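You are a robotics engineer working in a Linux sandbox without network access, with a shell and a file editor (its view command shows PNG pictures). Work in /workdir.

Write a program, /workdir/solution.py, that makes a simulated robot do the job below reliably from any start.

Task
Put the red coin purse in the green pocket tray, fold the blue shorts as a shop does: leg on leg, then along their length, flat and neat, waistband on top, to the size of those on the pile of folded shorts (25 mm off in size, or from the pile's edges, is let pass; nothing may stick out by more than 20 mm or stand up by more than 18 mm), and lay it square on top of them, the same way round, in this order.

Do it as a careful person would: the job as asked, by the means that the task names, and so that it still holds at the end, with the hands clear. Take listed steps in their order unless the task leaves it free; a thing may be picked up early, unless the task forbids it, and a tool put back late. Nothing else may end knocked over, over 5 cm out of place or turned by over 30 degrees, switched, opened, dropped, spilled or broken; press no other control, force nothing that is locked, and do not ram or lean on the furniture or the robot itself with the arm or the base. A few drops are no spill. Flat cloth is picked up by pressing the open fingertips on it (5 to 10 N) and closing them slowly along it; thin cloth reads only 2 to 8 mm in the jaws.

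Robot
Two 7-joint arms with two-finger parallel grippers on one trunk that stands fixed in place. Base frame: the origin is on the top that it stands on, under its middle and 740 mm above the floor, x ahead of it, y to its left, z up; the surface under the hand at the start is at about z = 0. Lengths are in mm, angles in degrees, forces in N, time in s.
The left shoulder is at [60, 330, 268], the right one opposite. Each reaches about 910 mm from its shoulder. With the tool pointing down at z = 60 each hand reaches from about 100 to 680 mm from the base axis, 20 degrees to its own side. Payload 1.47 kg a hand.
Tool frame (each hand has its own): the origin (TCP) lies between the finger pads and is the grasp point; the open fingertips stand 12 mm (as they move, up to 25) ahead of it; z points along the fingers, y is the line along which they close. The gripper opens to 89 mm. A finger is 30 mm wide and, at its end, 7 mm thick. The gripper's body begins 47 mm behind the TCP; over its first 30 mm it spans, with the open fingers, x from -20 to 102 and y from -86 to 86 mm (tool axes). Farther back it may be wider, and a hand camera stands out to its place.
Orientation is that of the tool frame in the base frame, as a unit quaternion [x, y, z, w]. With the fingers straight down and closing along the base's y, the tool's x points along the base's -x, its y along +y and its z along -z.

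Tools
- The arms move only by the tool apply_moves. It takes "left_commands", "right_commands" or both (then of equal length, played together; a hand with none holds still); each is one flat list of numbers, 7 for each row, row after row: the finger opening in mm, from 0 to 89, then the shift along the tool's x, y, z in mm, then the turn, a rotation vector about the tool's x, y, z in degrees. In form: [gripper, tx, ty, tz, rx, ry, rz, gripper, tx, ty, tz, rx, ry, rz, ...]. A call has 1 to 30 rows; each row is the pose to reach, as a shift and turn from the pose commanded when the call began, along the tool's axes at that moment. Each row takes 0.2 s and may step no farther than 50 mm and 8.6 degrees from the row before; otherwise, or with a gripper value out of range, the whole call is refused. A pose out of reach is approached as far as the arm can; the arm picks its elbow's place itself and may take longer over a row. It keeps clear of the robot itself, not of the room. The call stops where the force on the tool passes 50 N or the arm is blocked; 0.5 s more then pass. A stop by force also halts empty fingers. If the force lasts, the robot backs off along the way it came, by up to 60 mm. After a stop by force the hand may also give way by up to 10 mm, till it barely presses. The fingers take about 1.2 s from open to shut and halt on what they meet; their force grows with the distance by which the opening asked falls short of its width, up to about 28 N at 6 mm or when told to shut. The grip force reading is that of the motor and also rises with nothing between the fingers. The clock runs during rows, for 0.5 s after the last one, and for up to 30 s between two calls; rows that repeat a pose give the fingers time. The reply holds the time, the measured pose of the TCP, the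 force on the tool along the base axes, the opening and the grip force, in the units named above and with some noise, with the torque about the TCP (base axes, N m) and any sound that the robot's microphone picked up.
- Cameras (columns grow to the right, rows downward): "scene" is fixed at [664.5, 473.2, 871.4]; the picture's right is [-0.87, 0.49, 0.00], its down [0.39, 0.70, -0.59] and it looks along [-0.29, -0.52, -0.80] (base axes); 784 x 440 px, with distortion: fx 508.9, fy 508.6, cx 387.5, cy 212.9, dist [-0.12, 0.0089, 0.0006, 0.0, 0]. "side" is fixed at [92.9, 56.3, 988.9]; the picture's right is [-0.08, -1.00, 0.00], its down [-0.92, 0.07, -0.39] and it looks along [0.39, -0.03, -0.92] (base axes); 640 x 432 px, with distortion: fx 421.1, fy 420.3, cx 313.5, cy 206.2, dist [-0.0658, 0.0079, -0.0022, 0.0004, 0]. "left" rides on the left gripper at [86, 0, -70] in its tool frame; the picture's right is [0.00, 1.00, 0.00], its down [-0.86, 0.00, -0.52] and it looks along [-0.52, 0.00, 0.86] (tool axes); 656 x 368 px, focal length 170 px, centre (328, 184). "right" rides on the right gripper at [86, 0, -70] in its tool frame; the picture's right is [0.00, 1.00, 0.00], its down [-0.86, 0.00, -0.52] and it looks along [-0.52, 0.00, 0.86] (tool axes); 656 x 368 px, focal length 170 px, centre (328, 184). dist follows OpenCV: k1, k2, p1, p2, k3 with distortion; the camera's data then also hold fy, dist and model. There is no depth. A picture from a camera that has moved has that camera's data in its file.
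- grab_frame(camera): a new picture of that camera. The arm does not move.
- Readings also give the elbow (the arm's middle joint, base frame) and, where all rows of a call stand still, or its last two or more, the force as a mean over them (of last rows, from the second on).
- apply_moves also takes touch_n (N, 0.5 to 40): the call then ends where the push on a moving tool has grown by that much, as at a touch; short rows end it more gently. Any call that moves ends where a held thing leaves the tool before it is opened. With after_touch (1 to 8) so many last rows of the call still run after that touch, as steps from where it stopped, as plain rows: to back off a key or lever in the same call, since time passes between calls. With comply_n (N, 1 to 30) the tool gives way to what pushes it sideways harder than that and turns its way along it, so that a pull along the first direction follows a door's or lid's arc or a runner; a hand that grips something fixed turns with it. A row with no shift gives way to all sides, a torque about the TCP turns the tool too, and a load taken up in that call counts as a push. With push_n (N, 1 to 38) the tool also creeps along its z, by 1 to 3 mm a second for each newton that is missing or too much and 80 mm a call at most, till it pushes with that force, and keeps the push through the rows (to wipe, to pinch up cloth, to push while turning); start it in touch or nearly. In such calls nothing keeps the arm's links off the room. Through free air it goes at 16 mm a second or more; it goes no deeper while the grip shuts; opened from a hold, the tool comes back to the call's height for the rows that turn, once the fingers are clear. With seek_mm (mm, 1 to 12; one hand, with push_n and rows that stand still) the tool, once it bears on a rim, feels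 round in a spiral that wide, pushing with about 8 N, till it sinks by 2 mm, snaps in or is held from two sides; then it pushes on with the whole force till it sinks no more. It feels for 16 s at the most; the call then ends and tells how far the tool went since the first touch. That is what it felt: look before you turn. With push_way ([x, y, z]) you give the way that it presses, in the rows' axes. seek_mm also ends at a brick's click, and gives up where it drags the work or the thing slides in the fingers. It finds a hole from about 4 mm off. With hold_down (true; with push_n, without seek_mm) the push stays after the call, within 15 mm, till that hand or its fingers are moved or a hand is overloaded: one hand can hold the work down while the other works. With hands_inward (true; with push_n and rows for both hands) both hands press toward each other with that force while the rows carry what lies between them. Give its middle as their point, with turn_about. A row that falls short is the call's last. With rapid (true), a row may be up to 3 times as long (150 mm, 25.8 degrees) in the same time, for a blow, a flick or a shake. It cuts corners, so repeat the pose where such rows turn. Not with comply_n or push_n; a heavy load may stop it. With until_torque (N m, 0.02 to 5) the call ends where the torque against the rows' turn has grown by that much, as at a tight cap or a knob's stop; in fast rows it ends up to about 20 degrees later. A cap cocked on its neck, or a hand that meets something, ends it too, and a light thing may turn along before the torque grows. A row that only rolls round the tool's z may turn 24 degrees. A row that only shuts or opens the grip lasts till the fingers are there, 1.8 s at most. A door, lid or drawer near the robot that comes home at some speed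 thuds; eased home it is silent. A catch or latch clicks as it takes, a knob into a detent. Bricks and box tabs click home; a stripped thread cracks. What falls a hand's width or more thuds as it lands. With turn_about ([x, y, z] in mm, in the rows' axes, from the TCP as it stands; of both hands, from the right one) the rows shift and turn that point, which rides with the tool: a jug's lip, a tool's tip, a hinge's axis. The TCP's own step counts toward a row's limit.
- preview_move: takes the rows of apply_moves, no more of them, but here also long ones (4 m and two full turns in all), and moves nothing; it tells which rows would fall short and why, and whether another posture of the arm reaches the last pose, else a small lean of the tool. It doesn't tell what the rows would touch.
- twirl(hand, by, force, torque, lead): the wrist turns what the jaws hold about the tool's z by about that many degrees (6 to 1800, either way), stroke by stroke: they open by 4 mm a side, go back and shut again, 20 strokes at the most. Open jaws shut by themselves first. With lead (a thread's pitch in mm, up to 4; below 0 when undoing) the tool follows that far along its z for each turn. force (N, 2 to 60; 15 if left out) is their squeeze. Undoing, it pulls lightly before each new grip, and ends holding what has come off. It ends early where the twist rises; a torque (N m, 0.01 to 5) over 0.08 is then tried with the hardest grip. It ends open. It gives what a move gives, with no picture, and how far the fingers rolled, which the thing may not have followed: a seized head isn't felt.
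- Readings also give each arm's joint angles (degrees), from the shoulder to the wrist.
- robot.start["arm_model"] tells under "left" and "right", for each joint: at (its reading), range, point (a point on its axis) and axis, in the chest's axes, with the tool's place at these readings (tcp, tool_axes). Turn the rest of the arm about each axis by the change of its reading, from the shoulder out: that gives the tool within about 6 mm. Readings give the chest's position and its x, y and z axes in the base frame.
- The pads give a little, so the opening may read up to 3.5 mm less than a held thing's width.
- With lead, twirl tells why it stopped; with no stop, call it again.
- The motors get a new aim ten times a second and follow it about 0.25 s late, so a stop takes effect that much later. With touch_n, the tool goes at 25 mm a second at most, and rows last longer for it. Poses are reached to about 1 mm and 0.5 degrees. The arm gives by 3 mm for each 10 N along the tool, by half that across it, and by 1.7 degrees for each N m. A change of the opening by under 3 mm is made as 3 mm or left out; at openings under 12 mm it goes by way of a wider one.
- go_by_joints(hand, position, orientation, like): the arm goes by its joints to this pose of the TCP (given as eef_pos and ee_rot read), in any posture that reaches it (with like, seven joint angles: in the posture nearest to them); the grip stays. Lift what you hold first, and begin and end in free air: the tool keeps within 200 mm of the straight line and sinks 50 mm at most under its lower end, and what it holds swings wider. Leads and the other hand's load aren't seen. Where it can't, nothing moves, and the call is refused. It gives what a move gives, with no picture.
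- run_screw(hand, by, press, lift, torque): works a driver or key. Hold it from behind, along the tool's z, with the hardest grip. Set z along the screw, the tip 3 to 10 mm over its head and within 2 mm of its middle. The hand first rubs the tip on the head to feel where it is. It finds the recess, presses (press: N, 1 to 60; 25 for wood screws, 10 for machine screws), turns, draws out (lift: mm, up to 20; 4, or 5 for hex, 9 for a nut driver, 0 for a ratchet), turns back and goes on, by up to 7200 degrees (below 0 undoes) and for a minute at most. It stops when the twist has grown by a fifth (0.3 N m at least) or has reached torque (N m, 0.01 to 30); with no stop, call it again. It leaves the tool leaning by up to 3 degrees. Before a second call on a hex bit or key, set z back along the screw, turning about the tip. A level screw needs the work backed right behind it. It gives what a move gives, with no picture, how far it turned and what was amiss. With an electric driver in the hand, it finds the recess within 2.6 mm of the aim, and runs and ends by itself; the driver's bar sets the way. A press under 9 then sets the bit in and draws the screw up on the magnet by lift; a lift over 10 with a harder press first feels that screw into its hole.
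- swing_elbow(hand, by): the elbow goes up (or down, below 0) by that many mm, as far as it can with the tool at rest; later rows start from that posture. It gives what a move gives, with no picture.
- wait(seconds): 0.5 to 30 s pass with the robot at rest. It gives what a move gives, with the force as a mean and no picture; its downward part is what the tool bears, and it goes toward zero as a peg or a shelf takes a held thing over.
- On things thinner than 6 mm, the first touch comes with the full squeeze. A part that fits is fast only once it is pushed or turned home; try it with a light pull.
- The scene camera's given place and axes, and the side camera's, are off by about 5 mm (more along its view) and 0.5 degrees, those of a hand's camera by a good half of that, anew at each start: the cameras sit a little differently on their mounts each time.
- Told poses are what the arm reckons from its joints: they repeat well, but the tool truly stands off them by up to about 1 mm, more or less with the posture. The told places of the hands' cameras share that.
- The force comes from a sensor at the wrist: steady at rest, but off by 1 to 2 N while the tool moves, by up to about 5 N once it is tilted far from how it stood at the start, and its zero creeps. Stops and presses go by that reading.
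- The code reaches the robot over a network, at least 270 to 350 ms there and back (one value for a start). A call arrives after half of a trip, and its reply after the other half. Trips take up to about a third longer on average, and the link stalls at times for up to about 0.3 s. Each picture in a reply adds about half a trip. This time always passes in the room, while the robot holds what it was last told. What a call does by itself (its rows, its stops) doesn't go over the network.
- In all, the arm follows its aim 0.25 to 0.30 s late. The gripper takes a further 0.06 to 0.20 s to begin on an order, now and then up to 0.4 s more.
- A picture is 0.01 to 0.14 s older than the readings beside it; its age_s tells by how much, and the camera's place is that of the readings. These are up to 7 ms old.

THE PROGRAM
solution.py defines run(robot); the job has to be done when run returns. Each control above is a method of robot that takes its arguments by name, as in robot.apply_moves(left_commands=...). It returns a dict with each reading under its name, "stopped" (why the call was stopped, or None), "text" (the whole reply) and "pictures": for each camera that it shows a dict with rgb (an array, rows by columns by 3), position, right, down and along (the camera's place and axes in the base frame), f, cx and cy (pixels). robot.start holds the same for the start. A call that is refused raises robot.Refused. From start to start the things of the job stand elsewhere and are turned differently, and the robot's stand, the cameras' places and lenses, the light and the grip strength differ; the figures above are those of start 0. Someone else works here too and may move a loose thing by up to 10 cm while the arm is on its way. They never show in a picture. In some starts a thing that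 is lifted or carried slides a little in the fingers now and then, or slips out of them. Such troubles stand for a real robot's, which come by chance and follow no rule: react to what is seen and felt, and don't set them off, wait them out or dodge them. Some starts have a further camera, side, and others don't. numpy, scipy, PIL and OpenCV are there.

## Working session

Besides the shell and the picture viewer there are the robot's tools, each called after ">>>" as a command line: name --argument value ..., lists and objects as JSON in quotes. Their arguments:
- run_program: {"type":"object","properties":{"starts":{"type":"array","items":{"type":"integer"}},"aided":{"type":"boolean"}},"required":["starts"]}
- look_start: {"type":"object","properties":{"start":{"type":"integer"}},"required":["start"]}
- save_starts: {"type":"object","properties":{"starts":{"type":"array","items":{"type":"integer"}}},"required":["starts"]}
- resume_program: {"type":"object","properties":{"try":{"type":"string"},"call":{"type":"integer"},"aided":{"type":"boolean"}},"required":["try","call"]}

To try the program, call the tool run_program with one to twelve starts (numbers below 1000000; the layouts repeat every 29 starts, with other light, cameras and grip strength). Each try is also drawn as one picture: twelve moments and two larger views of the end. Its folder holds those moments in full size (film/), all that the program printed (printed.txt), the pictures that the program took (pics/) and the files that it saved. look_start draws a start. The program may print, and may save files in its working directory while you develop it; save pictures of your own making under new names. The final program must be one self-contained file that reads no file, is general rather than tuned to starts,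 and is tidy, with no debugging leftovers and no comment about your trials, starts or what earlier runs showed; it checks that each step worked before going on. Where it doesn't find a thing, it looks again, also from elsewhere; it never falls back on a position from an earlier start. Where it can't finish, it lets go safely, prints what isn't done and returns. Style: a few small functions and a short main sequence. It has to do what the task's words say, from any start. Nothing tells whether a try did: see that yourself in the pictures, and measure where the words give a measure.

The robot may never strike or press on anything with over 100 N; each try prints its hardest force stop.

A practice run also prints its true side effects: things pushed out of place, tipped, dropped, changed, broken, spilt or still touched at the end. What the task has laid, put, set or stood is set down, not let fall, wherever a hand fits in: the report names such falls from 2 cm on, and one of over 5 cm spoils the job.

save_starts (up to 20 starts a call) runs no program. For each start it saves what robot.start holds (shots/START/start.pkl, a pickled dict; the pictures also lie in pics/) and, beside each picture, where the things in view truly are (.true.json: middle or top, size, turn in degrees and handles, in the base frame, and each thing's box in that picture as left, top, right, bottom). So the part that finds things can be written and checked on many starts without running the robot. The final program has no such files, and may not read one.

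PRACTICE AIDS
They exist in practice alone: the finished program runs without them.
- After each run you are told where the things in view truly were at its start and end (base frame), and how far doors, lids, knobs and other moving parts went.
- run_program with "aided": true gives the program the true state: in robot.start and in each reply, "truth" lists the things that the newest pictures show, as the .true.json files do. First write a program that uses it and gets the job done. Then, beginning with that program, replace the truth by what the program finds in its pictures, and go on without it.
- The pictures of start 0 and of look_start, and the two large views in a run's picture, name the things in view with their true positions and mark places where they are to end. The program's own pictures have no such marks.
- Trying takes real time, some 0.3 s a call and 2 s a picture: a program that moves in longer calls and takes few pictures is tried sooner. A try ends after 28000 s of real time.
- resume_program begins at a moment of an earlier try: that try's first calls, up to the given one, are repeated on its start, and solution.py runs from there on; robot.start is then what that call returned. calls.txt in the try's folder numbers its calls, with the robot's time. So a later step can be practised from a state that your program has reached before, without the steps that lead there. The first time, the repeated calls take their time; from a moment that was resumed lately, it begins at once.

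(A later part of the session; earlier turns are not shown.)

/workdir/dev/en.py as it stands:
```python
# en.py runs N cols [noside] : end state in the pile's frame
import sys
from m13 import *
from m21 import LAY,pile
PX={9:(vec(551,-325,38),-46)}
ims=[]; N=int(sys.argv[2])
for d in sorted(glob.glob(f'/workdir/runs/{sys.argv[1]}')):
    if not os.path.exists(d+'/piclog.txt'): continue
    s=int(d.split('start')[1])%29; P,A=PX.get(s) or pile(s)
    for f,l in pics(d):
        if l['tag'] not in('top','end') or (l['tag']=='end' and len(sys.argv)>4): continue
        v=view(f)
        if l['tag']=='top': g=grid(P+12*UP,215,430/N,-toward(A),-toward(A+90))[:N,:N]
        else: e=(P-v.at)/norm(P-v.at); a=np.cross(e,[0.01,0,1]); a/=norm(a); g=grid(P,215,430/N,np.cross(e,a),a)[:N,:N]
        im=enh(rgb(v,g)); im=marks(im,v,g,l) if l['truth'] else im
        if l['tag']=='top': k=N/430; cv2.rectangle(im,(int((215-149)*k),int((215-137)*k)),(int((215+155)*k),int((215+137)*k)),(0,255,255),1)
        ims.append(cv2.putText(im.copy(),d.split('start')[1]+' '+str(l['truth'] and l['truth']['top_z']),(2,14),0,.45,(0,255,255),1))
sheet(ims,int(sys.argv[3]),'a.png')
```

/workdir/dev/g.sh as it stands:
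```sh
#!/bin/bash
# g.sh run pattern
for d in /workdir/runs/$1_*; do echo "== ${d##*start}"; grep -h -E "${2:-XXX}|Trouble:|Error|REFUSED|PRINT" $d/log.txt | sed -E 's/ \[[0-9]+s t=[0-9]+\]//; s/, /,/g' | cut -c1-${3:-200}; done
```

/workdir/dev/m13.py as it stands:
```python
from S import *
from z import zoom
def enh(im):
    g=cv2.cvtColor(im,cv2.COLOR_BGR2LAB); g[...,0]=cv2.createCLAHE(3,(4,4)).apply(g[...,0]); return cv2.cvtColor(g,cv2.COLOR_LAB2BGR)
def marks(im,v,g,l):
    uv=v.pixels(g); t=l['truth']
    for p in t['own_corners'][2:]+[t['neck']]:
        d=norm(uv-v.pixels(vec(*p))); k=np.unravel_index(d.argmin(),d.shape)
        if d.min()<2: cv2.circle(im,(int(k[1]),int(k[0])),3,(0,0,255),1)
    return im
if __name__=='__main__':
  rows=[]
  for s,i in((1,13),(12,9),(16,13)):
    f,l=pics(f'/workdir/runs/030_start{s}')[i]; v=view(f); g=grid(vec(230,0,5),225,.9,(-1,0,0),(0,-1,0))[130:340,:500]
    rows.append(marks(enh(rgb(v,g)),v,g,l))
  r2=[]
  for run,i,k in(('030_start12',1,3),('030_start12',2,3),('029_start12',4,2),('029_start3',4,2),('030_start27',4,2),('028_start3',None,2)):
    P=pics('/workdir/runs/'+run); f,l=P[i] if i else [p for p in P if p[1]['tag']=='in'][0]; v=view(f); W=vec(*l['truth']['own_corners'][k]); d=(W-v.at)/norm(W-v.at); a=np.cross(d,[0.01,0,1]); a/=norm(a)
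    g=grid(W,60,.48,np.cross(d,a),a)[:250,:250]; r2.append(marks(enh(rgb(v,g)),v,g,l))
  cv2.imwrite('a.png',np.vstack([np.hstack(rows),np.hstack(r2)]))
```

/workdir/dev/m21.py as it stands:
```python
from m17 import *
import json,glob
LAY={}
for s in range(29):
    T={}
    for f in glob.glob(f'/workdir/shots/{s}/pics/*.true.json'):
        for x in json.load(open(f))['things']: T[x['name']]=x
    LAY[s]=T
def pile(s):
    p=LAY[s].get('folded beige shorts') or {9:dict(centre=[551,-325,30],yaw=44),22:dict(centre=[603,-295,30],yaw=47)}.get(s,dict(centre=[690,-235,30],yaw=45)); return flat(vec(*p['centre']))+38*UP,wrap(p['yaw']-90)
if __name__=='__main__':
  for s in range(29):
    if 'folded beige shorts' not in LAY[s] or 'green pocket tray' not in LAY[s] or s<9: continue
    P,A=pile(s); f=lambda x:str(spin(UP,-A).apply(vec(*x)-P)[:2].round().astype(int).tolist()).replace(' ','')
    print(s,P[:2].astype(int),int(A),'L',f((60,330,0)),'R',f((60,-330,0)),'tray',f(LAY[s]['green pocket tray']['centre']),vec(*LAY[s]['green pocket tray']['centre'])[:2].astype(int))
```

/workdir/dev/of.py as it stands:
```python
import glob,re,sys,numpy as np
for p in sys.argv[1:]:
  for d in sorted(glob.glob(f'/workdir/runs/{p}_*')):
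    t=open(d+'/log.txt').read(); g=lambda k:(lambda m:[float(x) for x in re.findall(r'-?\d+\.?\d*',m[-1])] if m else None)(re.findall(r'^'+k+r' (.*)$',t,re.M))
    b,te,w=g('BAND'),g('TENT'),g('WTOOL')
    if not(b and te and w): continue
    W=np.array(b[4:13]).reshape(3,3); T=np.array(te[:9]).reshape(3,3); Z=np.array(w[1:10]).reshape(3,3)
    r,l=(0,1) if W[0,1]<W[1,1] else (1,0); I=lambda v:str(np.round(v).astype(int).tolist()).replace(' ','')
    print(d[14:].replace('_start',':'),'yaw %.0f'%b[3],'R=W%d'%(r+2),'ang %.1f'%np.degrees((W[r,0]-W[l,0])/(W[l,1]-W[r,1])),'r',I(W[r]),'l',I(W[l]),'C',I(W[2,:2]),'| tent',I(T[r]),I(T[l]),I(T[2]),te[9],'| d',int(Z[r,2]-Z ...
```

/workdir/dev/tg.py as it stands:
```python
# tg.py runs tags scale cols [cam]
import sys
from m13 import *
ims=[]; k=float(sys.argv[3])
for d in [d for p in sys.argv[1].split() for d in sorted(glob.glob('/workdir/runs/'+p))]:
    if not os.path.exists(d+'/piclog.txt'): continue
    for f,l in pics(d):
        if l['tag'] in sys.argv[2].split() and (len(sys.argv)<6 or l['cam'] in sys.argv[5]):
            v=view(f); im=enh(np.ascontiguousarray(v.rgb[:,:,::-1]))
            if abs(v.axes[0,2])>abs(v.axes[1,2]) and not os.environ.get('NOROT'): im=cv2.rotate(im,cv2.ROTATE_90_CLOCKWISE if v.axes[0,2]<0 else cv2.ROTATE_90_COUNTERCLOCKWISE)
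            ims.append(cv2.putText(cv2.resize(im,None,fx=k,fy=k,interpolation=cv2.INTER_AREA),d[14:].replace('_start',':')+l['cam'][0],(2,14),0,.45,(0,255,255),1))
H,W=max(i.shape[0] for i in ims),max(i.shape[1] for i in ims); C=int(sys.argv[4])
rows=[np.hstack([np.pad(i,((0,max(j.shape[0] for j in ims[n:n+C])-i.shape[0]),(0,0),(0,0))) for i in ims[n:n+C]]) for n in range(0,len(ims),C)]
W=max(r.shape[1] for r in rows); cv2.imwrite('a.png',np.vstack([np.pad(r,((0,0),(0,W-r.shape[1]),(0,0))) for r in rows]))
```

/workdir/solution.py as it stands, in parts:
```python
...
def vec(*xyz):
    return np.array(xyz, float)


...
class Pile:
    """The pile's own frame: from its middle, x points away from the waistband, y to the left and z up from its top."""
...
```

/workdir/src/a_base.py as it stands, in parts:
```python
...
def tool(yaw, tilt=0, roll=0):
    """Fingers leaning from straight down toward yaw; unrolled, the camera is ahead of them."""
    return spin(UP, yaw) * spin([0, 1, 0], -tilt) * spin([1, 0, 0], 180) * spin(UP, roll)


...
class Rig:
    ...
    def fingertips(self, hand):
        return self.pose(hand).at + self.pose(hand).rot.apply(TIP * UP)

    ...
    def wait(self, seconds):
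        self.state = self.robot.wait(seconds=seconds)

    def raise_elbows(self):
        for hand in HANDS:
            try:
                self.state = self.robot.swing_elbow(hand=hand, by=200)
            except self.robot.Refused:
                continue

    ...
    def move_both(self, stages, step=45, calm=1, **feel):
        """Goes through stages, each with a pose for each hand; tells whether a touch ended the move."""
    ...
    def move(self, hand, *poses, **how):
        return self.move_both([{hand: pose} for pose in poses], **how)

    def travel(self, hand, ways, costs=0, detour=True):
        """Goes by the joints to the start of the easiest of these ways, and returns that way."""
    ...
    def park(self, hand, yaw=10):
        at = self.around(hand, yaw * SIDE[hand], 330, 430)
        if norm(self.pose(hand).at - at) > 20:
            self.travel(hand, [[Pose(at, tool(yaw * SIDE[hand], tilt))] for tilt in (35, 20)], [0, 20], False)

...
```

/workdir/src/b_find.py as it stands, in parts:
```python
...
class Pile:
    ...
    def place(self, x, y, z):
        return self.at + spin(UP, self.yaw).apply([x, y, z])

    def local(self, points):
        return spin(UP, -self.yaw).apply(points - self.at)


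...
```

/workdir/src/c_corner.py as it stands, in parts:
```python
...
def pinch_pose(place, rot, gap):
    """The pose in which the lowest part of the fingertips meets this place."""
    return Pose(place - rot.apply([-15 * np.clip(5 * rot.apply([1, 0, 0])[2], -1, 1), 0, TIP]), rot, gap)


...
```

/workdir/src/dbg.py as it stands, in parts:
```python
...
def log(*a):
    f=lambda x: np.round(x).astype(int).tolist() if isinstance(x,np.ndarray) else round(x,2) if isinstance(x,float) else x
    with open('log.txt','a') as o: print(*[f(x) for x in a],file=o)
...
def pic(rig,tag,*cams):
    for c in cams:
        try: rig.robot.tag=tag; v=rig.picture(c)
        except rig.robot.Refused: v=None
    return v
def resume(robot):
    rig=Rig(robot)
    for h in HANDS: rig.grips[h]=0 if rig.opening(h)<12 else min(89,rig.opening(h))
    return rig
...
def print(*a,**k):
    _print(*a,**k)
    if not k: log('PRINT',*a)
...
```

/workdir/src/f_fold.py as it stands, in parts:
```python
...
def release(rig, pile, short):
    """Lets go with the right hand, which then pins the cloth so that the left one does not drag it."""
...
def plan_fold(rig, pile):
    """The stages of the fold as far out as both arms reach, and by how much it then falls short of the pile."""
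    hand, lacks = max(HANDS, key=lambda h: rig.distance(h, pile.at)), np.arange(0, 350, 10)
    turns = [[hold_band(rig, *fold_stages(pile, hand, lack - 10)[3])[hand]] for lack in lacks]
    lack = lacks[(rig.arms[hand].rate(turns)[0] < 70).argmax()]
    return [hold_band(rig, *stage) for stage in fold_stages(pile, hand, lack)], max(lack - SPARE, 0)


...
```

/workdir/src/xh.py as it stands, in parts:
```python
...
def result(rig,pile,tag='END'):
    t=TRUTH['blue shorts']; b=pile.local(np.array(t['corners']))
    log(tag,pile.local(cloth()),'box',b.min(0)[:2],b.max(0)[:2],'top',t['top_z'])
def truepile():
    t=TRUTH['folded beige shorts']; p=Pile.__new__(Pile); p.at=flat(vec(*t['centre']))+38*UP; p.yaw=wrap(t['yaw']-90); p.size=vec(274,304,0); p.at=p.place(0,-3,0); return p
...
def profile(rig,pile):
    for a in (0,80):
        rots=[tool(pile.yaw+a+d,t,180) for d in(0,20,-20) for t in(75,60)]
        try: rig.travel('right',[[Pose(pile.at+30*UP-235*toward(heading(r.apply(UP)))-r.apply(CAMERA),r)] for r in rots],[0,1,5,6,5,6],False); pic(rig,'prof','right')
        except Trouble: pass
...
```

>>> run_program --starts '[117,124,125,133,116,119,121,123,127,130,141,142]' --aided true

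```text
start 117: the program ran to its end; ended at 77 s after 36 calls; force stops 0; side effects: none; picture: runs/132_start117/film.png
truly, at the start (base frame, mm): red coin purse middle [208.0, -128.0, 10.0], turned 142.0 degrees; din dish top [370.0, 121.0, 4.0], turned 149.0 degrees; blue shorts middle [295.0, -381.0, 34.0], its own corners (two of the hem, then the upper outer ends) [[320.0, -421.0, 1.0], [405.0, -323.0, 1.0], [331.0, -250.0, 6.0], [208.0, -336.0, 2.0]], the middle of its top edge [334.0, -313.0, 1.0], 18% lying open; folded beige shorts middle [517.0, -83.0, 30.0], turned 44.0 degrees; green pocket tray middle [370.0, 121.0, 11.0], turned 149.0 degrees; folded grey shorts middle [539.0, -88.0, 14.0], turned 41.0 degrees; linen board middle [522.0, -82.0, 3.0], turned 43.0 degrees
truly, at the end (base frame, mm): red coin purse middle [373.0, 123.0, 14.0], turned 59.0 degrees; din dish top [370.0, 121.0, 4.0], turned 149.0 degrees; blue shorts middle [295.0, -381.0, 34.0], its own corners (two of the hem, then the upper outer ends) [[320.0, -421.0, 1.0], [405.0, -323.0, 1.0], [331.0, -250.0, 6.0], [208.0, -336.0, 2.0]], the middle of its top edge [334.0, -313.0, 1.0], 18% lying open
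Not done: fold the shorts and lay them on the pile (a hand could not reach its place).

start 124: the program ran to its end; ended at 232 s after 102 calls; force stops 0; side effects: none; picture: runs/132_start124/film.png
truly, at the start (base frame, mm): red coin purse middle [338.0, -187.0, 10.0], turned 138.0 degrees; din dish top [415.0, -25.0, 4.0], turned 104.0 degrees; blue shorts middle [322.0, -496.0, 34.0], its own corners (two of the hem, then the upper outer ends) [[337.0, -541.0, 1.0], [442.0, -464.0, 1.0], [386.0, -377.0, 5.0], [247.0, -432.0, 2.0]], the middle of its top edge [375.0, -439.0, 1.0], 18% lying open; green pocket tray middle [415.0, -25.0, 11.0], turned 104.0 degrees; folded beige shorts middle [635.0, -178.0, 30.0], turned 45.0 degrees; folded grey shorts middle [659.0, -182.0, 14.0], turned 42.0 degrees; linen board middle [640.0, -177.0, 3.0], turned 44.0 degrees
truly, at the end (base frame, mm): red coin purse middle [413.0, -24.0, 14.0], turned -166.0 degrees; din dish top [415.0, -25.0, 4.0], turned 104.0 degrees; blue shorts middle [618.0, -189.0, 52.0], its own corners (two of the hem, then the upper outer ends) [[668.0, -26.0, 37.0], [702.0, -85.0, 40.0], [560.0, -64.0, 52.0], [568.0, -50.0, 33.0]], the middle of its top edge [444.0, -168.0, 42.0], 30% lying open

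start 125: the program ran to its end; ended at 272 s after 114 calls; force stops 0; side effects: none; picture: runs/132_start125/film.png
truly, at the start (base frame, mm): red coin purse middle [280.0, -371.0, 10.0], turned 152.0 degrees; din dish top [370.0, -146.0, 4.0], turned 143.0 degrees; blue shorts middle [264.0, -629.0, 34.0], its own corners (two of the hem, then the upper outer ends) [[294.0, -665.0, 1.0], [364.0, -555.0, 1.0], [279.0, -494.0, 5.0], [171.0, -597.0, 2.0]], the middle of its top edge [292.0, -556.0, 1.0], 18% lying open; green pocket tray middle [370.0, -146.0, 11.0], turned 143.0 degrees; folded beige shorts middle [551.0, -325.0, 30.0], turned 44.0 degrees; linen board middle [556.0, -324.0, 3.0], turned 42.0 degrees; folded grey shorts middle [573.0, -331.0, 14.0], turned 41.0 degrees
truly, at the end (base frame, mm): red coin purse middle [369.0, -144.0, 14.0], turned -127.0 degrees; din dish top [370.0, -146.0, 4.0], turned 143.0 degrees; blue shorts middle [549.0, -343.0, 51.0], its own corners (two of the hem, then the upper outer ends) [[621.0, -181.0, 48.0], [618.0, -242.0, 43.0], [480.0, -206.0, 55.0], [473.0, -197.0, 38.0]], the middle of its top edge [344.0, -327.0, 47.0], 32% lying open; folded beige shorts middle [551.0, -325.0, 30.0], turned 44.0 degrees

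start 133: the program ran to its end; ended at 292 s after 128 calls; force stops 0; side effects: none; picture: runs/132_start133/film.png
truly, at the start (base frame, mm): red coin purse middle [237.0, -163.0, 10.0], turned 149.0 degrees; din dish top [370.0, 65.0, 4.0], turned 125.0 degrees; blue shorts middle [262.0, -485.0, 34.0], its own corners (two of the hem, then the upper outer ends) [[292.0, -520.0, 1.0], [362.0, -411.0, 1.0], [278.0, -350.0, 5.0], [169.0, -453.0, 2.0]], the middle of its top edge [291.0, -412.0, 1.0], 18% lying open; folded beige shorts middle [519.0, -139.0, 30.0], turned 48.0 degrees; folded grey shorts middle [541.0, -143.0, 14.0], turned 45.0 degrees; green pocket tray middle [370.0, 65.0, 11.0], turned 125.0 degrees; linen board middle [524.0, -138.0, 3.0], turned 46.0 degrees
truly, at the end (base frame, mm): red coin purse middle [373.0, 69.0, 14.0], turned -146.0 degrees; din dish top [370.0, 65.0, 4.0], turned 125.0 degrees; blue shorts middle [509.0, -171.0, 50.0], its own corners (two of the hem, then the upper outer ends) [[514.0, -20.0, 46.0], [578.0, -43.0, 40.0], [451.0, -25.0, 57.0], [454.0, -25.0, 43.0]], the middle of its top edge [321.0, -151.0, 48.0], 30% lying open

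start 116: the program ran to its end; ended at 242 s after 103 calls; force stops 0; side effects: none; picture: runs/132_start116/film.png
truly, at the start (base frame, mm): red coin purse middle [443.0, -11.0, 10.0], turned 171.0 degrees; din dish top [364.0, 203.0, 4.0], turned 165.0 degrees; blue shorts middle [676.0, -215.0, 34.0], its own corners (two of the hem, then the upper outer ends) [[723.0, -214.0, 1.0], [683.0, -90.0, 1.0], [582.0, -116.0, 5.0], [592.0, -266.0, 2.0]], the middle of its top edge [638.0, -146.0, 1.0], 18% lying open; green pocket tray middle [364.0, 203.0, 11.0], turned 165.0 degrees; folded beige shorts middle [619.0, 225.0, 30.0], turned 91.0 degrees; folded grey shorts middle [638.0, 239.0, 14.0], turned 88.0 degrees; linen board middle [621.0, 229.0, 3.0], turned 90.0 degrees
truly, at the end (base frame, mm): red coin purse middle [364.0, 203.0, 14.0], turned -104.0 degrees; din dish top [364.0, 203.0, 4.0], turned 165.0 degrees; blue shorts middle [625.0, 207.0, 52.0], its own corners (two of the hem, then the upper outer ends) [[559.0, 361.0, 41.0], [608.0, 376.0, 39.0], [480.0, 249.0, 51.0], [475.0, 252.0, 36.0]], the middle of its top edge [484.0, 67.0, 43.0], 32% lying open

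start 119: the program ran to its end; ended at 243 s after 103 calls; force stops 0; side effects: none; picture: runs/132_start119/film.png
truly, at the start (base frame, mm): red coin purse middle [383.0, -444.0, 10.0], turned 132.0 degrees; din dish top [454.0, -200.0, 4.0], turned 131.0 degrees; blue shorts middle [416.0, -709.0, 34.0], its own corners (two of the hem, then the upper outer ends) [[444.0, -746.0, 1.0], [520.0, -640.0, 1.0], [440.0, -575.0, 5.0], [325.0, -671.0, 2.0]], the middle of its top edge [448.0, -638.0, 1.0], 18% lying open; green pocket tray middle [454.0, -200.0, 11.0], turned 131.0 degrees; folded beige shorts middle [655.0, -358.0, 30.0], turned 43.0 degrees; folded grey shorts middle [677.0, -365.0, 14.0], turned 41.0 degrees
truly, at the end (base frame, mm): red coin purse middle [453.0, -194.0, 14.0], turned -145.0 degrees; din dish top [454.0, -200.0, 4.0], turned 131.0 degrees; blue shorts middle [653.0, -359.0, 51.0], its own corners (two of the hem, then the upper outer ends) [[719.0, -199.0, 38.0], [763.0, -247.0, 35.0], [574.0, -236.0, 47.0], [576.0, -235.0, 32.0]], the middle of its top edge [455.0, -371.0, 44.0], 31% lying open
Not done: fold the shorts and lay them on the pile (the shorts' edges are off those of the pile).

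start 121: the program ran to its end; ended at 253 s after 105 calls; force stops 0; side effects: none; picture: runs/132_start121/film.png
truly, at the start (base frame, mm): red coin purse middle [447.0, 10.0, 10.0], turned -150.0 degrees; din dish top [370.0, 157.0, 4.0], turned -170.0 degrees; blue shorts middle [639.0, -218.0, 34.0], its own corners (two of the hem, then the upper outer ends) [[682.0, -237.0, 1.0], [698.0, -108.0, 1.0], [595.0, -89.0, 5.0], [542.0, -229.0, 2.0]], the middle of its top edge [634.0, -140.0, 1.0], 18% lying open; green pocket tray middle [370.0, 157.0, 11.0], turned -170.0 degrees; folded beige shorts middle [619.0, 233.0, 30.0], turned 90.0 degrees; folded grey shorts middle [638.0, 247.0, 14.0], turned 88.0 degrees; linen board middle [621.0, 237.0, 3.0], turned 89.0 degrees
truly, at the end (base frame, mm): red coin purse middle [367.0, 159.0, 14.0], turned -80.0 degrees; din dish top [370.0, 157.0, 4.0], turned -170.0 degrees; blue shorts middle [623.0, 213.0, 53.0], its own corners (two of the hem, then the upper outer ends) [[555.0, 356.0, 49.0], [615.0, 383.0, 49.0], [467.0, 257.0, 51.0], [483.0, 262.0, 40.0]], the middle of its top edge [474.0, 77.0, 45.0], 31% lying open

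start 123: the program ran to its end; ended at 243 s after 103 calls; force stops 0; side effects: none; picture: runs/132_start123/film.png
truly, at the start (base frame, mm): red coin purse middle [340.0, -341.0, 10.0], turned 115.0 degrees; din dish top [422.0, -88.0, 4.0], turned 152.0 degrees; blue shorts middle [347.0, -622.0, 34.0], its own corners (two of the hem, then the upper outer ends) [[373.0, -660.0, 1.0], [454.0, -559.0, 1.0], [377.0, -489.0, 5.0], [258.0, -581.0, 2.0]], the middle of its top edge [383.0, -552.0, 1.0], 18% lying open; green pocket tray middle [422.0, -88.0, 11.0], turned 152.0 degrees; folded beige shorts middle [586.0, -278.0, 30.0], turned 45.0 degrees
truly, at the end (base frame, mm): red coin purse middle [421.0, -87.0, 14.0], turned 62.0 degrees; din dish top [421.0, -87.0, 4.0], turned 152.0 degrees; blue shorts middle [589.0, -294.0, 49.0], its own corners (two of the hem, then the upper outer ends) [[654.0, -134.0, 44.0], [687.0, -180.0, 40.0], [528.0, -151.0, 52.0], [535.0, -145.0, 34.0]], the middle of its top edge [393.0, -267.0, 44.0], 31% lying open

start 127: the program ran to its end; ended at 274 s after 114 calls; force stops 0; side effects: none; picture: runs/132_start127/film.png
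truly, at the start (base frame, mm): red coin purse middle [301.0, -341.0, 10.0], turned 126.0 degrees; din dish top [377.0, -142.0, 4.0], turned 121.0 degrees; blue shorts middle [321.0, -632.0, 34.0], its own corners (two of the hem, then the upper outer ends) [[351.0, -668.0, 1.0], [423.0, -560.0, 1.0], [340.0, -497.0, 5.0], [229.0, -598.0, 2.0]], the middle of its top edge [351.0, -560.0, 1.0], 18% lying open; green pocket tray middle [377.0, -142.0, 11.0], turned 121.0 degrees; folded beige shorts middle [580.0, -292.0, 30.0], turned 49.0 degrees; folded grey shorts middle [601.0, -296.0, 14.0], turned 46.0 degrees; linen board middle [584.0, -291.0, 3.0], turned 47.0 degrees
truly, at the end (base frame, mm): red coin purse middle [378.0, -148.0, 14.0], turned -150.0 degrees; din dish top [377.0, -142.0, 4.0], turned 121.0 degrees; blue shorts middle [581.0, -304.0, 50.0], its own corners (two of the hem, then the upper outer ends) [[647.0, -144.0, 53.0], [688.0, -172.0, 18.0], [494.0, -173.0, 51.0], [489.0, -178.0, 35.0]], the middle of its top edge [380.0, -318.0, 49.0], 32% lying open

start 130: the program ran to its end; ended at 247 s after 103 calls; force stops 0; side effects: none; picture: runs/132_start130/film.png
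truly, at the start (base frame, mm): red coin purse middle [485.0, -38.0, 10.0], turned -164.0 degrees; din dish top [382.0, 175.0, 4.0], turned 180.0 degrees; blue shorts middle [681.0, -211.0, 34.0], its own corners (two of the hem, then the upper outer ends) [[727.0, -218.0, 1.0], [709.0, -89.0, 1.0], [605.0, -97.0, 5.0], [589.0, -246.0, 2.0]], the middle of its top edge [655.0, -137.0, 1.0], 18% lying open; green pocket tray middle [382.0, 175.0, 11.0], turned 180.0 degrees; folded beige shorts middle [617.0, 209.0, 30.0], turned 91.0 degrees; folded grey shorts middle [635.0, 224.0, 14.0], turned 88.0 degrees; linen board middle [619.0, 213.0, 3.0], turned 90.0 degrees
truly, at the end (base frame, mm): red coin purse middle [386.0, 178.0, 14.0], turned -90.0 degrees; din dish top [382.0, 175.0, 4.0], turned 180.0 degrees; blue shorts middle [626.0, 189.0, 52.0], its own corners (two of the hem, then the upper outer ends) [[559.0, 345.0, 48.0], [616.0, 354.0, 40.0], [478.0, 234.0, 52.0], [473.0, 237.0, 36.0]], the middle of its top edge [480.0, 53.0, 48.0], 32% lying open

start 141: the program ran to its end; ended at 257 s after 103 calls; force stops 0; side effects: none; picture: runs/132_start141/film.png
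truly, at the start (base frame, mm): red coin purse middle [386.0, -302.0, 10.0], turned 113.0 degrees; din dish top [471.0, -113.0, 4.0], turned 142.0 degrees; blue shorts middle [425.0, -581.0, 34.0], its own corners (two of the hem, then the upper outer ends) [[456.0, -615.0, 1.0], [523.0, -504.0, 1.0], [437.0, -445.0, 5.0], [331.0, -551.0, 2.0]], the middle of its top edge [451.0, -507.0, 1.0], 18% lying open; green pocket tray middle [471.0, -113.0, 11.0], turned 142.0 degrees; folded beige shorts middle [698.0, -250.0, 30.0], turned 47.0 degrees; folded grey shorts middle [722.0, -253.0, 14.0], turned 44.0 degrees; linen board middle [703.0, -248.0, 3.0], turned 46.0 degrees
truly, at the end (base frame, mm): red coin purse middle [470.0, -110.0, 14.0], turned 52.0 degrees; din dish top [471.0, -113.0, 4.0], turned 142.0 degrees; blue shorts middle [675.0, -268.0, 56.0], its own corners (two of the hem, then the upper outer ends) [[666.0, -147.0, 40.0], [769.0, -161.0, 40.0], [628.0, -139.0, 55.0], [657.0, -161.0, 51.0]], the middle of its top edge [503.0, -258.0, 40.0], 28% lying open

start 142: the program ran to its end; ended at 324 s after 154 calls; force stops 0; side effects: none; picture: runs/132_start142/film.png
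truly, at the start (base frame, mm): red coin purse middle [324.0, -287.0, 10.0], turned 124.0 degrees; din dish top [437.0, -25.0, 4.0], turned 126.0 degrees; blue shorts middle [291.0, -549.0, 34.0], its own corners (two of the hem, then the upper outer ends) [[311.0, -591.0, 1.0], [407.0, -504.0, 1.0], [342.0, -423.0, 5.0], [210.0, -494.0, 2.0]], the middle of its top edge [338.0, -486.0, 1.0], 18% lying open; green pocket tray middle [437.0, -25.0, 11.0], turned 126.0 degrees; folded beige shorts middle [582.0, -220.0, 30.0], turned 46.0 degrees; folded grey shorts middle [606.0, -223.0, 14.0], turned 44.0 degrees; linen board middle [587.0, -219.0, 3.0], turned 45.0 degrees
truly, at the end (base frame, mm): red coin purse middle [434.0, -24.0, 14.0], turned 35.0 degrees; din dish top [437.0, -25.0, 4.0], turned 126.0 degrees; blue shorts middle [571.0, -243.0, 50.0], its own corners (two of the hem, then the upper outer ends) [[625.0, -86.0, 49.0], [626.0, -132.0, 39.0], [526.0, -124.0, 56.0], [521.0, -100.0, 42.0]], the middle of its top edge [390.0, -219.0, 40.0], 29% lying open
Trying the purse again: stopped in row 3 (right hand): the held thing left the tool; the commanded pose is now the measured one
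```

```bash
cd /workdir/dev; ./g.sh 132 "^(END|CRASH|SEEN)" 130; python3 of.py 132; python3 en.py '132_*' 200 8
```

```text
== 116
END [[-59,145,3],[-10,160,1],[-139,34,13],[-144,38,-2],[-138,-148,5]] box [-138,-148] [139,157] top 88.0
SEEN [-142,-154] [145,166]
== 117
PRINT Not done: fold the shorts and lay them on the pile (a hand could not reach its place).
== 119
END [[-75,159,0],[-9,159,-3],[-146,28,9],[-145,30,-6],[-128,-151,6]] box [-128,-151] [119,174] top 79.0
SEEN [-142,-146] [130,182]
PRINT Not done: fold the shorts and lay them on the pile (the shorts' edges are off those of the pile).
== 121
END [[-63,130,11],[-4,157,11],[-151,30,13],[-135,35,2],[-143,-150,7]] box [-143,-151] [134,148] top 83.0
SEEN [-147,-154] [131,174]
== 123
END [[-70,146,6],[-14,141,2],[-139,40,14],[-139,49,-4],[-139,-138,6]] box [-139,-138] [137,142] top 84.0
SEEN [-140,-147] [139,165]
== 124
END [[-85,134,-1],[-19,117,2],[-133,30,14],[-138,46,-5],[-141,-125,4]] box [-142,-148] [129,127] top 82.0
SEEN [-139,-158] [128,150]
== 125
END [[-55,152,10],[-12,108,5],[-133,32,17],[-144,33,0],[-137,-150,9]] box [-137,-150] [141,154] top 85.0
SEEN [-143,-155] [144,166]
== 127
END [[-54,164,15],[-4,171,-20],[-147,39,13],[-147,32,-3],[-133,-144,11]] box [-137,-143] [128,166] top 74.0
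SEEN [-140,-149] [133,169]
== 130
END [[-61,139,10],[-5,148,2],[-142,28,14],[-147,31,-2],[-140,-153,10]] box [-140,-153] [142,146] top 86.0
SEEN [-144,-156] [149,161]
== 133
END [[-84,85,8],[-21,112,2],[-127,39,19],[-124,41,5],[-136,-142,10]] box [-136,-142] [142,118] top 87.0
SEEN [-134,-160] [148,137]
== 141
END [[-94,57,2],[-10,118,2],[-127,36,17],[-91,41,13],[-136,-136,2]] box [-136,-182] [128,129] top 86.0
SEEN [-132,-172] [130,148]
== 142
PRINT Trying the purse again: stopped in row 3 (right hand): the held thing left the tool; the commanded pose is now the measured 
#39 look REFUSED it found no way there; nothing moved right [149,-484,182] [-107,-80,13,175,35,90,-104]
END [[-61,128,11],[-28,96,1],[-105,32,18],[-125,46,4],[-136,-131,2]] box [-135,-149] [128,132] top 95.0
SEEN [-133,-169] [133,150]
132:116 yaw -5 R=W3 ang -1.4 r [-9,-183,14] l [0,191,4] C [1,1] | tent [-49,10,185] [-52,-53,173] [-34,-3,-6] 6.1 | d -5 -5
132:119 yaw -15 R=W3 ang -0.3 r [-5,-188,19] l [-3,186,6] C [-3,-3] | tent [-50,16,182] [-50,-47,174] [-39,3,-6] 6.0 | d -10 -5
132:121 yaw -2 R=W3 ang -2.3 r [-12,-182,18] l [3,191,9] C [-5,1] | tent [-47,8,179] [-68,-37,171] [-38,-2,-8] 5.2 | d 12 -3
132:123 yaw -4 R=W3 ang 2.3 r [-1,-190,19] l [-16,187,7] C [-4,-3] | tent [-52,20,188] [-31,-50,176] [-41,-3,-3] 7.2 | d -2 -11
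132:124 yaw 1 R=W3 ang -0.3 r [-2,-194,20] l [0,184,4] C [-3,-14] | tent [-36,25,189] [-35,-44,172] [-40,4,7] 7.7 | d -7 -14
132:125 yaw -14 R=W3 ang 1.6 r [7,-173,17] l [-3,188,7] C [0,-5] | tent [-54,15,171] [-27,-42,177] [-36,0,-5] 7.5 | d -10 -2
132:127 yaw -8 R=W3 ang 0.5 r [5,-182,17] l [2,193,8] C [0,4] | tent [-58,38,168] [-37,-49,175] [-23,-4,-6] 5.9 | d -1 4
132:130 yaw -1 R=W3 ang -3.1 r [-14,-181,17] l [6,193,10] C [-4,4] | tent [-36,31,181] [-56,-43,171] [-37,-2,-8] 5.9 | d -9 -5
132:133 yaw 2 R=W3 ang -1.7 r [-9,-171,18] l [2,196,8] C [-5,7] | tent [-37,10,169] [-43,-56,173] [-34,-2,-4] 5.3 | d 4 -1
132:141 yaw -10 R=W3 ang -0.4 r [-7,-192,14] l [-4,190,10] C [-3,-4] | tent [-5,29,187] [-48,-12,179] [-36,0,-1] 7.6 | d 20 -4
132:142 yaw 4 R=W3 ang 2.8 r [17,-169,18] l [0,181,8] C [-2,-9] | tent [-52,9,167] [-18,-57,166] [-32,-4,-3] 5.1 | d -19 -12
```

View /workdir/dev/a.png

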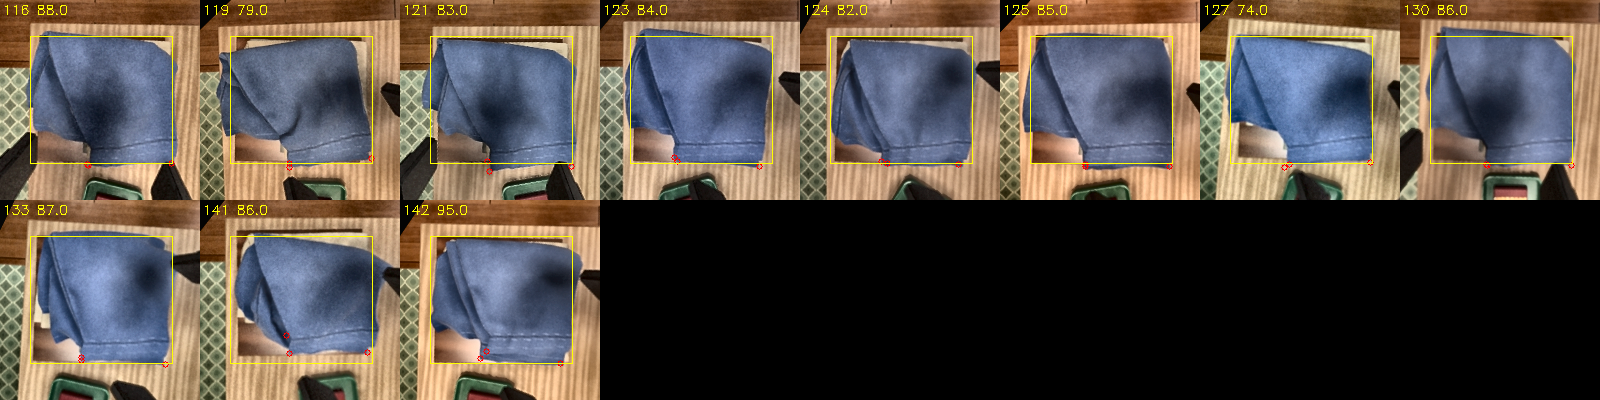

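```bash
cd /workdir/dev; tail -8 ../runs/132_start117/log.txt | cut -c1-200; grep -E "rock|lay_on_pile" ../runs/132_start116/log.txt | cut -c1-50; ./g.sh 132 "^(HANG|TURN)" 130 | grep -v "^==" | awk 'NR%2==1{h=$0;next}{print h; print}' | sed 's/top.*//' ; sed -n '/#30 /,/#52 /p' ../runs/132_start142/log.txt | cut -c1-110
```

```text
#31 [67s t=65] pick_corner R(213 -333 137) o=80.3 F(0 1 0) q(-29 -44 60 160 7 81 131) 
#32   pic8 right pick_corner [[320,-421,1],[405,-323,1],[331,-250,6],[208,-336,2],[334,-313,1]] 115.0
#33 [70s t=68] pick_corner R(190 -335 98) o=16.0 F(0 0 -0) q(-27 -41 65 166 12 75 134) 
      ! ["right hand out of reach, approached as far as the arm can: row 5 (row 5: the arm would meet the robot's body; short by 23.0 mm and 0.0 degrees)"]
PRINT Not done: fold the shorts and lay them on the pile (a hand could not reach its place).
#34 [72s t=70] let_go L(386 386 510) o=88.8 F(-0 0 0) q(7 -49 -8 122 -12 72 11) R(190 -336 179) o=88.8 F(0 0 0) q(-21 -53 51 160 5 92 126) 
#35 [74s t=73] park* L(385 387 430) o=88.8 F(-0 0 0) q(6 -55 -8 139 -14 62 12) 
#36 [77s t=76] park* R(385 -387 430) o=88.8 F(-0 0 0) q(-26 -55 8 139 13 62 -11) 
#79 [656s t=182] rock L(481 76 514) o=5.7 F(0 -2 1
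#80 [677s t=185] rock L(487 103 568) o=5.7 F(-0 -1
#81 [697s t=188] rock L(481 77 514) o=5.7 F(0 -2 0
#82 [717s t=190] rock L(488 103 569) o=5.7 F(-1 -1
#83 [740s t=194] lay_on_pile L(529 356 510) o=5.7 
#86 [775s t=200] lay_on_pile 
#88 [812s t=205] lay_on_pile L(697 235 300) o=5.7 
#92 [874s t=212] lay_on_pile L(496 229 68) o=6.1 F
HANG [[-63,143,40],[-15,159,41],[-99,157,467],[-103,161,462],[-133,-3,517]] box [-133,-49] [-6,188] 
TURN [[-59,145,7],[-11,160,1],[71,36,265],[67,41,263],[59,-148,268]] box [-88,-158] [146,156] 
PRINT Not done: fold the shorts and lay them on the pile (a hand could not reach its place).
HANG [[-69,164,38],[-8,167,35],[-102,156,468],[-108,155,461],[-136,-2,510]] box [-136,-54] [5,204] 
TURN [[-75,159,0],[-9,159,-3],[-26,39,259],[-33,42,255],[25,-140,261]] box [-80,-126] [96,173] 
PRINT Not done: fold the shorts and lay them on the pile (the shorts' edges are off those of the pile).
HANG [[-72,116,30],[-14,158,44],[-115,151,460],[-100,161,459],[-143,-2,511]] box [-143,-91] [-17,191] 
TURN [[-64,129,11],[-5,157,11],[55,37,259],[72,42,260],[51,-148,263]] box [-72,-155] [144,140] 
HANG [[-67,151,37],[-11,147,35],[-99,154,469],[-100,162,460],[-130,0,517]] box [-118,-78] [9,195] 
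TURN [[-70,146,5],[-14,141,2],[57,42,262],[56,53,257],[62,-140,265]] box [-79,-140] [136,143] 
HANG [[-80,129,33],[-19,124,35],[-88,156,470],[-99,165,458],[-119,8,519]] box [-99,-84] [-16,165] 
TURN [[-82,132,9],[-19,117,2],[72,45,261],[64,60,252],[59,-127,260]] box [-106,-146] [129,146] 
HANG [[-57,155,41],[-5,137,40],[-86,158,478],[-92,157,471],[-129,-4,521]] box [-82,-74] [18,194] 
TURN [[-55,150,8],[-13,107,5],[71,41,267],[62,44,261],[70,-147,273]] box [-64,-145] [160,155] 
HANG [[-64,162,35],[-4,182,35],[-110,159,462],[-106,154,459],[-123,-5,516]] box [-130,-66] [2,205] 
TURN [[-54,163,15],[-4,170,-20],[45,46,257],[46,41,252],[78,-141,268]] box [-74,-138] [136,160] 
HANG [[-68,137,45],[-7,144,45],[-99,155,472],[-104,159,468],[-133,-5,524]] box [-133,-63] [-1,176] 
TURN [[-61,138,13],[-5,148,2],[68,31,268],[64,36,268],[60,-152,273]] box [-84,-160] [149,145] 
HANG [[-83,91,31],[-23,110,21],[-86,156,469],[-76,156,460],[-125,-1,521]] box [-113,-102] [-20,160] 
TURN [[-83,84,10],[-22,111,2],[70,45,263],[77,47,254],[66,-141,275]] box [-90,-139] [142,120] 
HANG [[-91,61,13],[-10,127,34],[-86,161,471],[-74,170,460],[-129,4,514]] box [-103,-118] [-13,172] 
TURN [[-92,58,4],[-10,118,2],[41,44,260],[51,48,246],[66,-133,261]] box [-81,-130] [128,128] 
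PRINT Trying the purse again: s
#39 look REFUSED it found no way there; nothing moved right [149,-484,182] [-107,-80,13,175,35,90,-104]
HANG [[-56,133,21],[-28,97,10],[-60,154,482],[-84,160,466],[-126,0,515]] box [-110,-93] [-35,185] 
TURN [[-60,128,11],[-28,96,1],[97,35,270],[73,51,260],[71,-136,265]] box [-95,-142] [139,138] 
#30 [65s t=64] set_down R(434 -24 30) o=47.9 F(1 -0 0) q(-4 30 44 124 -33 39 27) stopped in row 10 (right hand
#31 [67s t=66] set_down R(434 -24 30) o=63.9 F(0 -0 -0) q(-4 30 44 124 -33 39 27) 
#32 [69s t=67] set_down R(433 -23 170) o=88.7 F(0 -0 -0) q(-16 11 57 120 -12 55 12) 
#33 [70s t=70] look* R(394 -57 202) o=88.7 F(0 0 0) q(30 -19 10 149 7 27 -5) 
#34   pic7 right look [[311,-591,1],[407,-504,1],[342,-423,5],[210,-494,2],[338,-486,1]] 115.0
#35 [74s t=72] look* R(520 -228 320) o=88.7 F(0 -0 -0) q(5 -18 7 128 3 47 -3) 
#36   pic8 right look [[311,-591,1],[407,-504,1],[342,-423,5],[210,-494,2],[338,-486,1]] 115.0
#37 [78s t=76] look* R(256 -505 312) o=88.7 F(0 -0 0) q(-53 -67 7 156 10 68 -9) 
#38   pic9 right look [[311,-591,1],[407,-504,1],[342,-423,5],[210,-494,2],[338,-486,1]] 115.0
#39 look REFUSED it found no way there; nothing moved right [149, -484, 182] [-107, -80, 13, 175, 35, 90, -104
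#40 [83s t=81] look* R(240 -452 182) o=88.7 F(0 -0 -0) q(-28 -42 12 160 -12 73 123) 
#41   pic10 right look [[311,-591,1],[407,-504,1],[342,-423,5],[210,-494,2],[338,-486,1]] 115.0
#42 [87s t=83] pick_corner R(240 -452 182) o=16.0 F(0 -0 -0) q(-28 -42 12 160 -12 73 123) 
#43 [92s t=90] pick_corner* R(213 -495 138) o=16.0 F(0 -0 -0) q(-46 -34 -10 162 4 64 -143) 
#45 [95s t=92] pick_corner R(213 -495 137) o=80.2 F(0 -0 -0) q(-45 -34 -10 162 4 64 -144) 
#46   pic11 right pick_corner [[311,-591,1],[407,-504,1],[342,-423,5],[210,-494,2],[338,-486,1]] 115.0
#47 [98s t=95] pick_corner R(178 -493 77) o=15.6 F(0 0 0) q(-48 -30 -16 170 0 52 -150) 
#48 [120s t=99] pick_corner R(225 -496 37) o=42.8 F(-1 0 0) q(-38 -13 -15 166 10 39 -148) 
#49 [134s t=101] pinch R(225 -496 29) o=43.2 F(-1 0 3) q(-37 -11 -15 166 11 37 -150) stopped in row 4 (right h
#50 [153s t=104] pinch R(226 -497 30) o=2.4 F(-1 0 7) q(-37 -11 -15 166 11 37 -150) 
#51 [167s t=105] pick_corner R(224 -494 85) o=2.4 F(0 0 -1) q(-40 -24 -14 165 5 51 -144) 
PICK right -1.0
#52 [194s t=109] fold_leg_on_leg* L(548 118 377) o=88.7 F(-0 0 0) q(18 2 -21 122 92 85 -124) 
```

```bash
cd /workdir/dev; cat bd3.py | head -20; python3 bd3.py '132_*'
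```

```text
import sys,re
from m13 import *
R=[]
for d in [d for p in sys.argv[1].split() for d in sorted(glob.glob('/workdir/runs/'+p))]:
    t=open(d+'/log.txt').read(); g=lambda k:(lambda m:[float(x) for x in re.findall(r'-?\d+\.?\d*',m[-1])] if m else None)(re.findall(r'^'+k+r' (.*)$',t,re.M))
    b,w=g('BAND'),g('WTOOL')
    if not w: continue
    Z=np.array(w[1:10]).reshape(3,3); D=int(Z[1,2]-Z[0,2]); f,l=[p for p in pics(d) if p[1]['tag']=='take_middle'][-1]; v=view(f); A=b[3]
    G=grid(vec(*b[:2],8)+10*toward(A),240,1.5,-toward(A),-toward(A+90))[:200,:320]
    im=marks(enh(rgb(v,G)),v,G,l).copy(); cv2.line(im,(160,0),(160,20),(0,255,255),1); R.append((D,cv2.putText(im,f"{d.split('start')[1]} d={D}",(2,195),0,.45,(0,0,0),1)))
sheet([r[1] for r in sorted(R,key=lambda r:r[0])],5,'a.png')
```

View /workdir/dev/a.png

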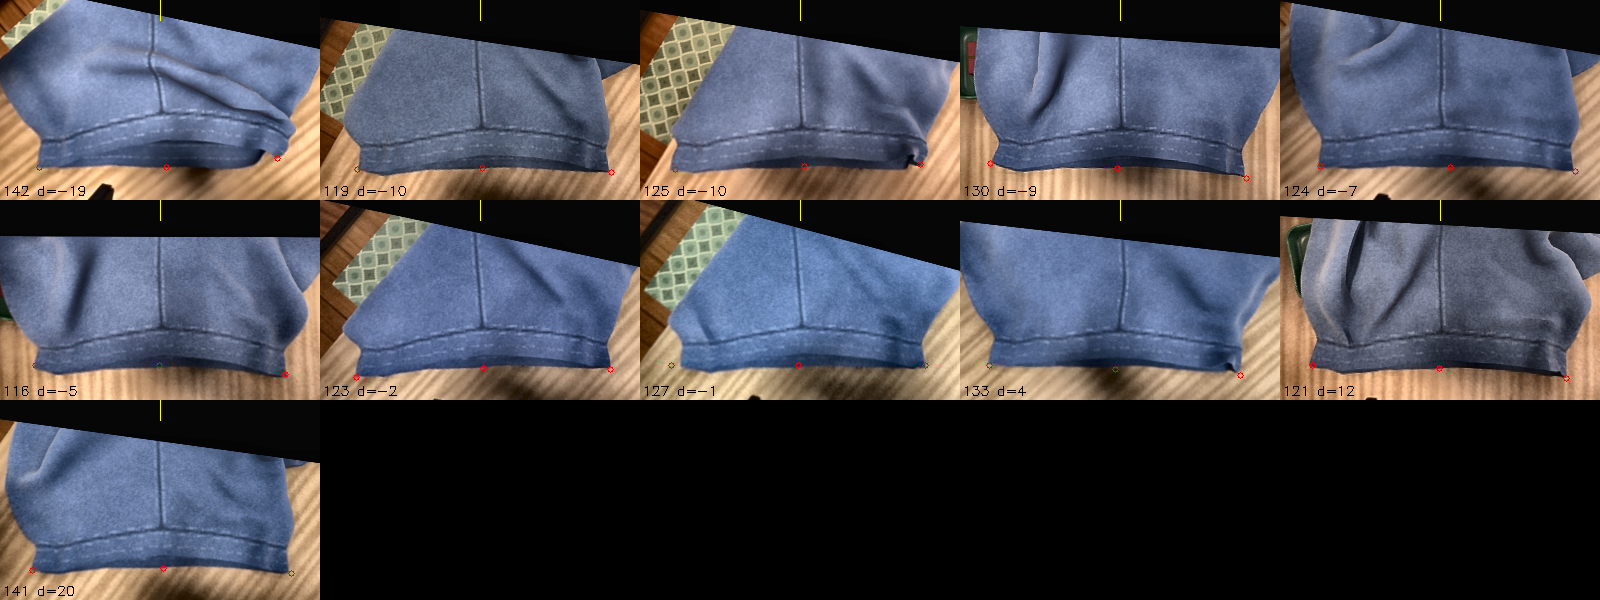

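```bash
cd /workdir/dev; python3 - <<'E'
import json,glob
for d in sorted(glob.glob('../runs/132_*')):
    t=[json.loads(l) for l in open(d+'/piclog.txt')][-1]['truth']
    print(d[-3:],{k:v for k,v in t.items() if k not in('own_corners','neck','corners','name','box','boxes','centre')})
f=glob.glob('../shots/0/pics/*side.true.json')[0]
for t in json.load(open(f)) if isinstance(json.load(open(f)),list) else json.load(open(f))['things']:
    if 'folded' in t['name'] or 'board' in t['name']: print(t)
E
```

```text
116 {'top_z': 88.0, 'lies_open': 0.32}
117 {'top_z': 115.0, 'lies_open': 0.18}
119 {'top_z': 79.0, 'lies_open': 0.31}
121 {'top_z': 83.0, 'lies_open': 0.31}
123 {'top_z': 84.0, 'lies_open': 0.31}
124 {'top_z': 82.0, 'lies_open': 0.3}
125 {'top_z': 85.0, 'lies_open': 0.32}
127 {'top_z': 74.0, 'lies_open': 0.32}
130 {'top_z': 86.0, 'lies_open': 0.32}
133 {'top_z': 87.0, 'lies_open': 0.3}
141 {'top_z': 86.0, 'lies_open': 0.28}
142 {'top_z': 95.0, 'lies_open': 0.29}
{'name': 'folded beige shorts', 'centre': [619.0, 225.0, 30.0], 'size': [317.0, 278.0, 16.0], 'yaw': 91.0, 'tilt': 0, 'foot_top_z': [22.0, 38.0], 'box': [173, 117, 297, 216]}
{'name': 'folded grey shorts', 'centre': [638.0, 239.0, 14.0], 'size': [317.0, 278.0, 16.0], 'yaw': 88.0, 'tilt': 0, 'foot_top_z': [3.0, 24.0], 'box': [172, 187, 293, 217]}
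{'name': 'linen board', 'centre': [621.0, 229.0, 3.0], 'size': [310.0, 310.0, 6.0], 'yaw': 90.0, 'tilt': 0, 'foot_top_z': [0.0, 6.0], 'box': [172, 116, 295, 229]}
```

```bash
cd /workdir/src; cat > x22.py <<'E'
def top(rig,pile,tag):
    pic(rig,'st','scene'); result(rig,pile,'ST '+str(tag))
def run(robot):
    rig=resume(robot); pile=truepile(); stages,short=plan_fold(rig,pile); rig.raise_elbows(); rig.wait(2)
    rig.move_both(stages[1:4], step=25, calm=3); rig.raise_elbows(); rig.move_both(stages[4:], step=25); release(rig,pile,short); rig.park('left'); top(rig,pile,0)
    profile(rig,pile)
    rig.park('right'); rot=tool(pile.yaw,25)
    rig.travel('left',[[pinch_pose(pile.place(110,0,120),rot,60)]])
    for y in (90,0,-90):
        rig.move('left',*[pinch_pose(pile.place(118,y,z),rot,45) for z in(80,55)]); rig.move('left',pinch_pose(pile.place(118,y,0),rot,45),step=5,touch_n=15)
        log('ST',pile.local(rig.fingertips('left'))); rig.move('left',pinch_pose(pile.place(118,y,80),rot,45)); top(rig,pile,y)
    rig.park('left'); profile(rig,pile); top(rig,pile,'end')
E
./mk x22.py
```

```text
(no output)
```

>>> resume_program --try "132_start116" --call 83 --aided true

```text
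start 116: the program ran to its end; ended at 194 s after 0 calls; force stops 0; side effects: din shorts is still touched; picture: runs/133_start116/film.png
truly, at the start (base frame, mm): red coin purse middle [443.0, -11.0, 10.0], turned 171.0 degrees; din dish top [364.0, 203.0, 4.0], turned 165.0 degrees; blue shorts middle [676.0, -215.0, 34.0], its own corners (two of the hem, then the upper outer ends) [[723.0, -214.0, 1.0], [683.0, -90.0, 1.0], [582.0, -116.0, 5.0], [592.0, -266.0, 2.0]], the middle of its top edge [638.0, -146.0, 1.0], 18% lying open; green pocket tray middle [364.0, 203.0, 11.0], turned 165.0 degrees; folded beige shorts middle [619.0, 225.0, 30.0], turned 91.0 degrees; folded grey shorts middle [638.0, 239.0, 14.0], turned 88.0 degrees; linen board middle [621.0, 229.0, 3.0], turned 90.0 degrees
truly, at the end (base frame, mm): red coin purse middle [364.0, 203.0, 14.0], turned -104.0 degrees; din dish top [364.0, 203.0, 4.0], turned 165.0 degrees; blue shorts middle [555.0, 285.0, 337.0], its own corners (two of the hem, then the upper outer ends) [[555.0, 358.0, 78.0], [602.0, 373.0, 79.0], [518.0, 372.0, 505.0], [515.0, 376.0, 501.0]], the middle of its top edge [487.0, 212.0, 555.0], 9% lying open
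```

```bash
cd /workdir/dev; ./g.sh 133 "^(ST|CRASH)" 130; NOROT=1 python3 tg.py '133_*' prof 1 2
```

```text
== 116
CRASH Traceback (most recent call last):
KeyError: 'folded beige shorts'Traceback (most recent call last):
  File "/workdir/dev/tg.py", line 12, in <module>
    H,W=max(i.shape[0] for i in ims),max(i.shape[1] for i in ims); C=int(sys.argv[4])
        ~~~^^^^^^^^^^^^^^^^^^^^^^^^^
ValueError: max() iterable argument is empty
```

View /workdir/dev/a.png

```text
The path /workdir/dev/a.png does not exist. Please provide a valid path.
```

```bash
cd /workdir/src; cat >> xh.py <<'E'
def devpile(x,y,yaw):
    p=Pile.__new__(Pile); p.at=vec(x,y,38); p.yaw=yaw; p.size=vec(274,304,0); return p
E
grep -h PILE ../runs/132_start116/log.txt; sed -i 's/truepile()/devpile(*PL)/' x22.py; ./v "PL=$(grep -h PILE ../runs/132_start116/log.txt | sed -E 's/PILE \[([-0-9]+), ([-0-9]+), 38\] ([-0-9.]+).*/(\1,\2,\3)/')" x22.py; grep -n "^PL=" ../solution.py
```

```text
PILE [620, 216, 38] 0.73 [271, 302, 0]
998:PL=(620,216,0.73)
```

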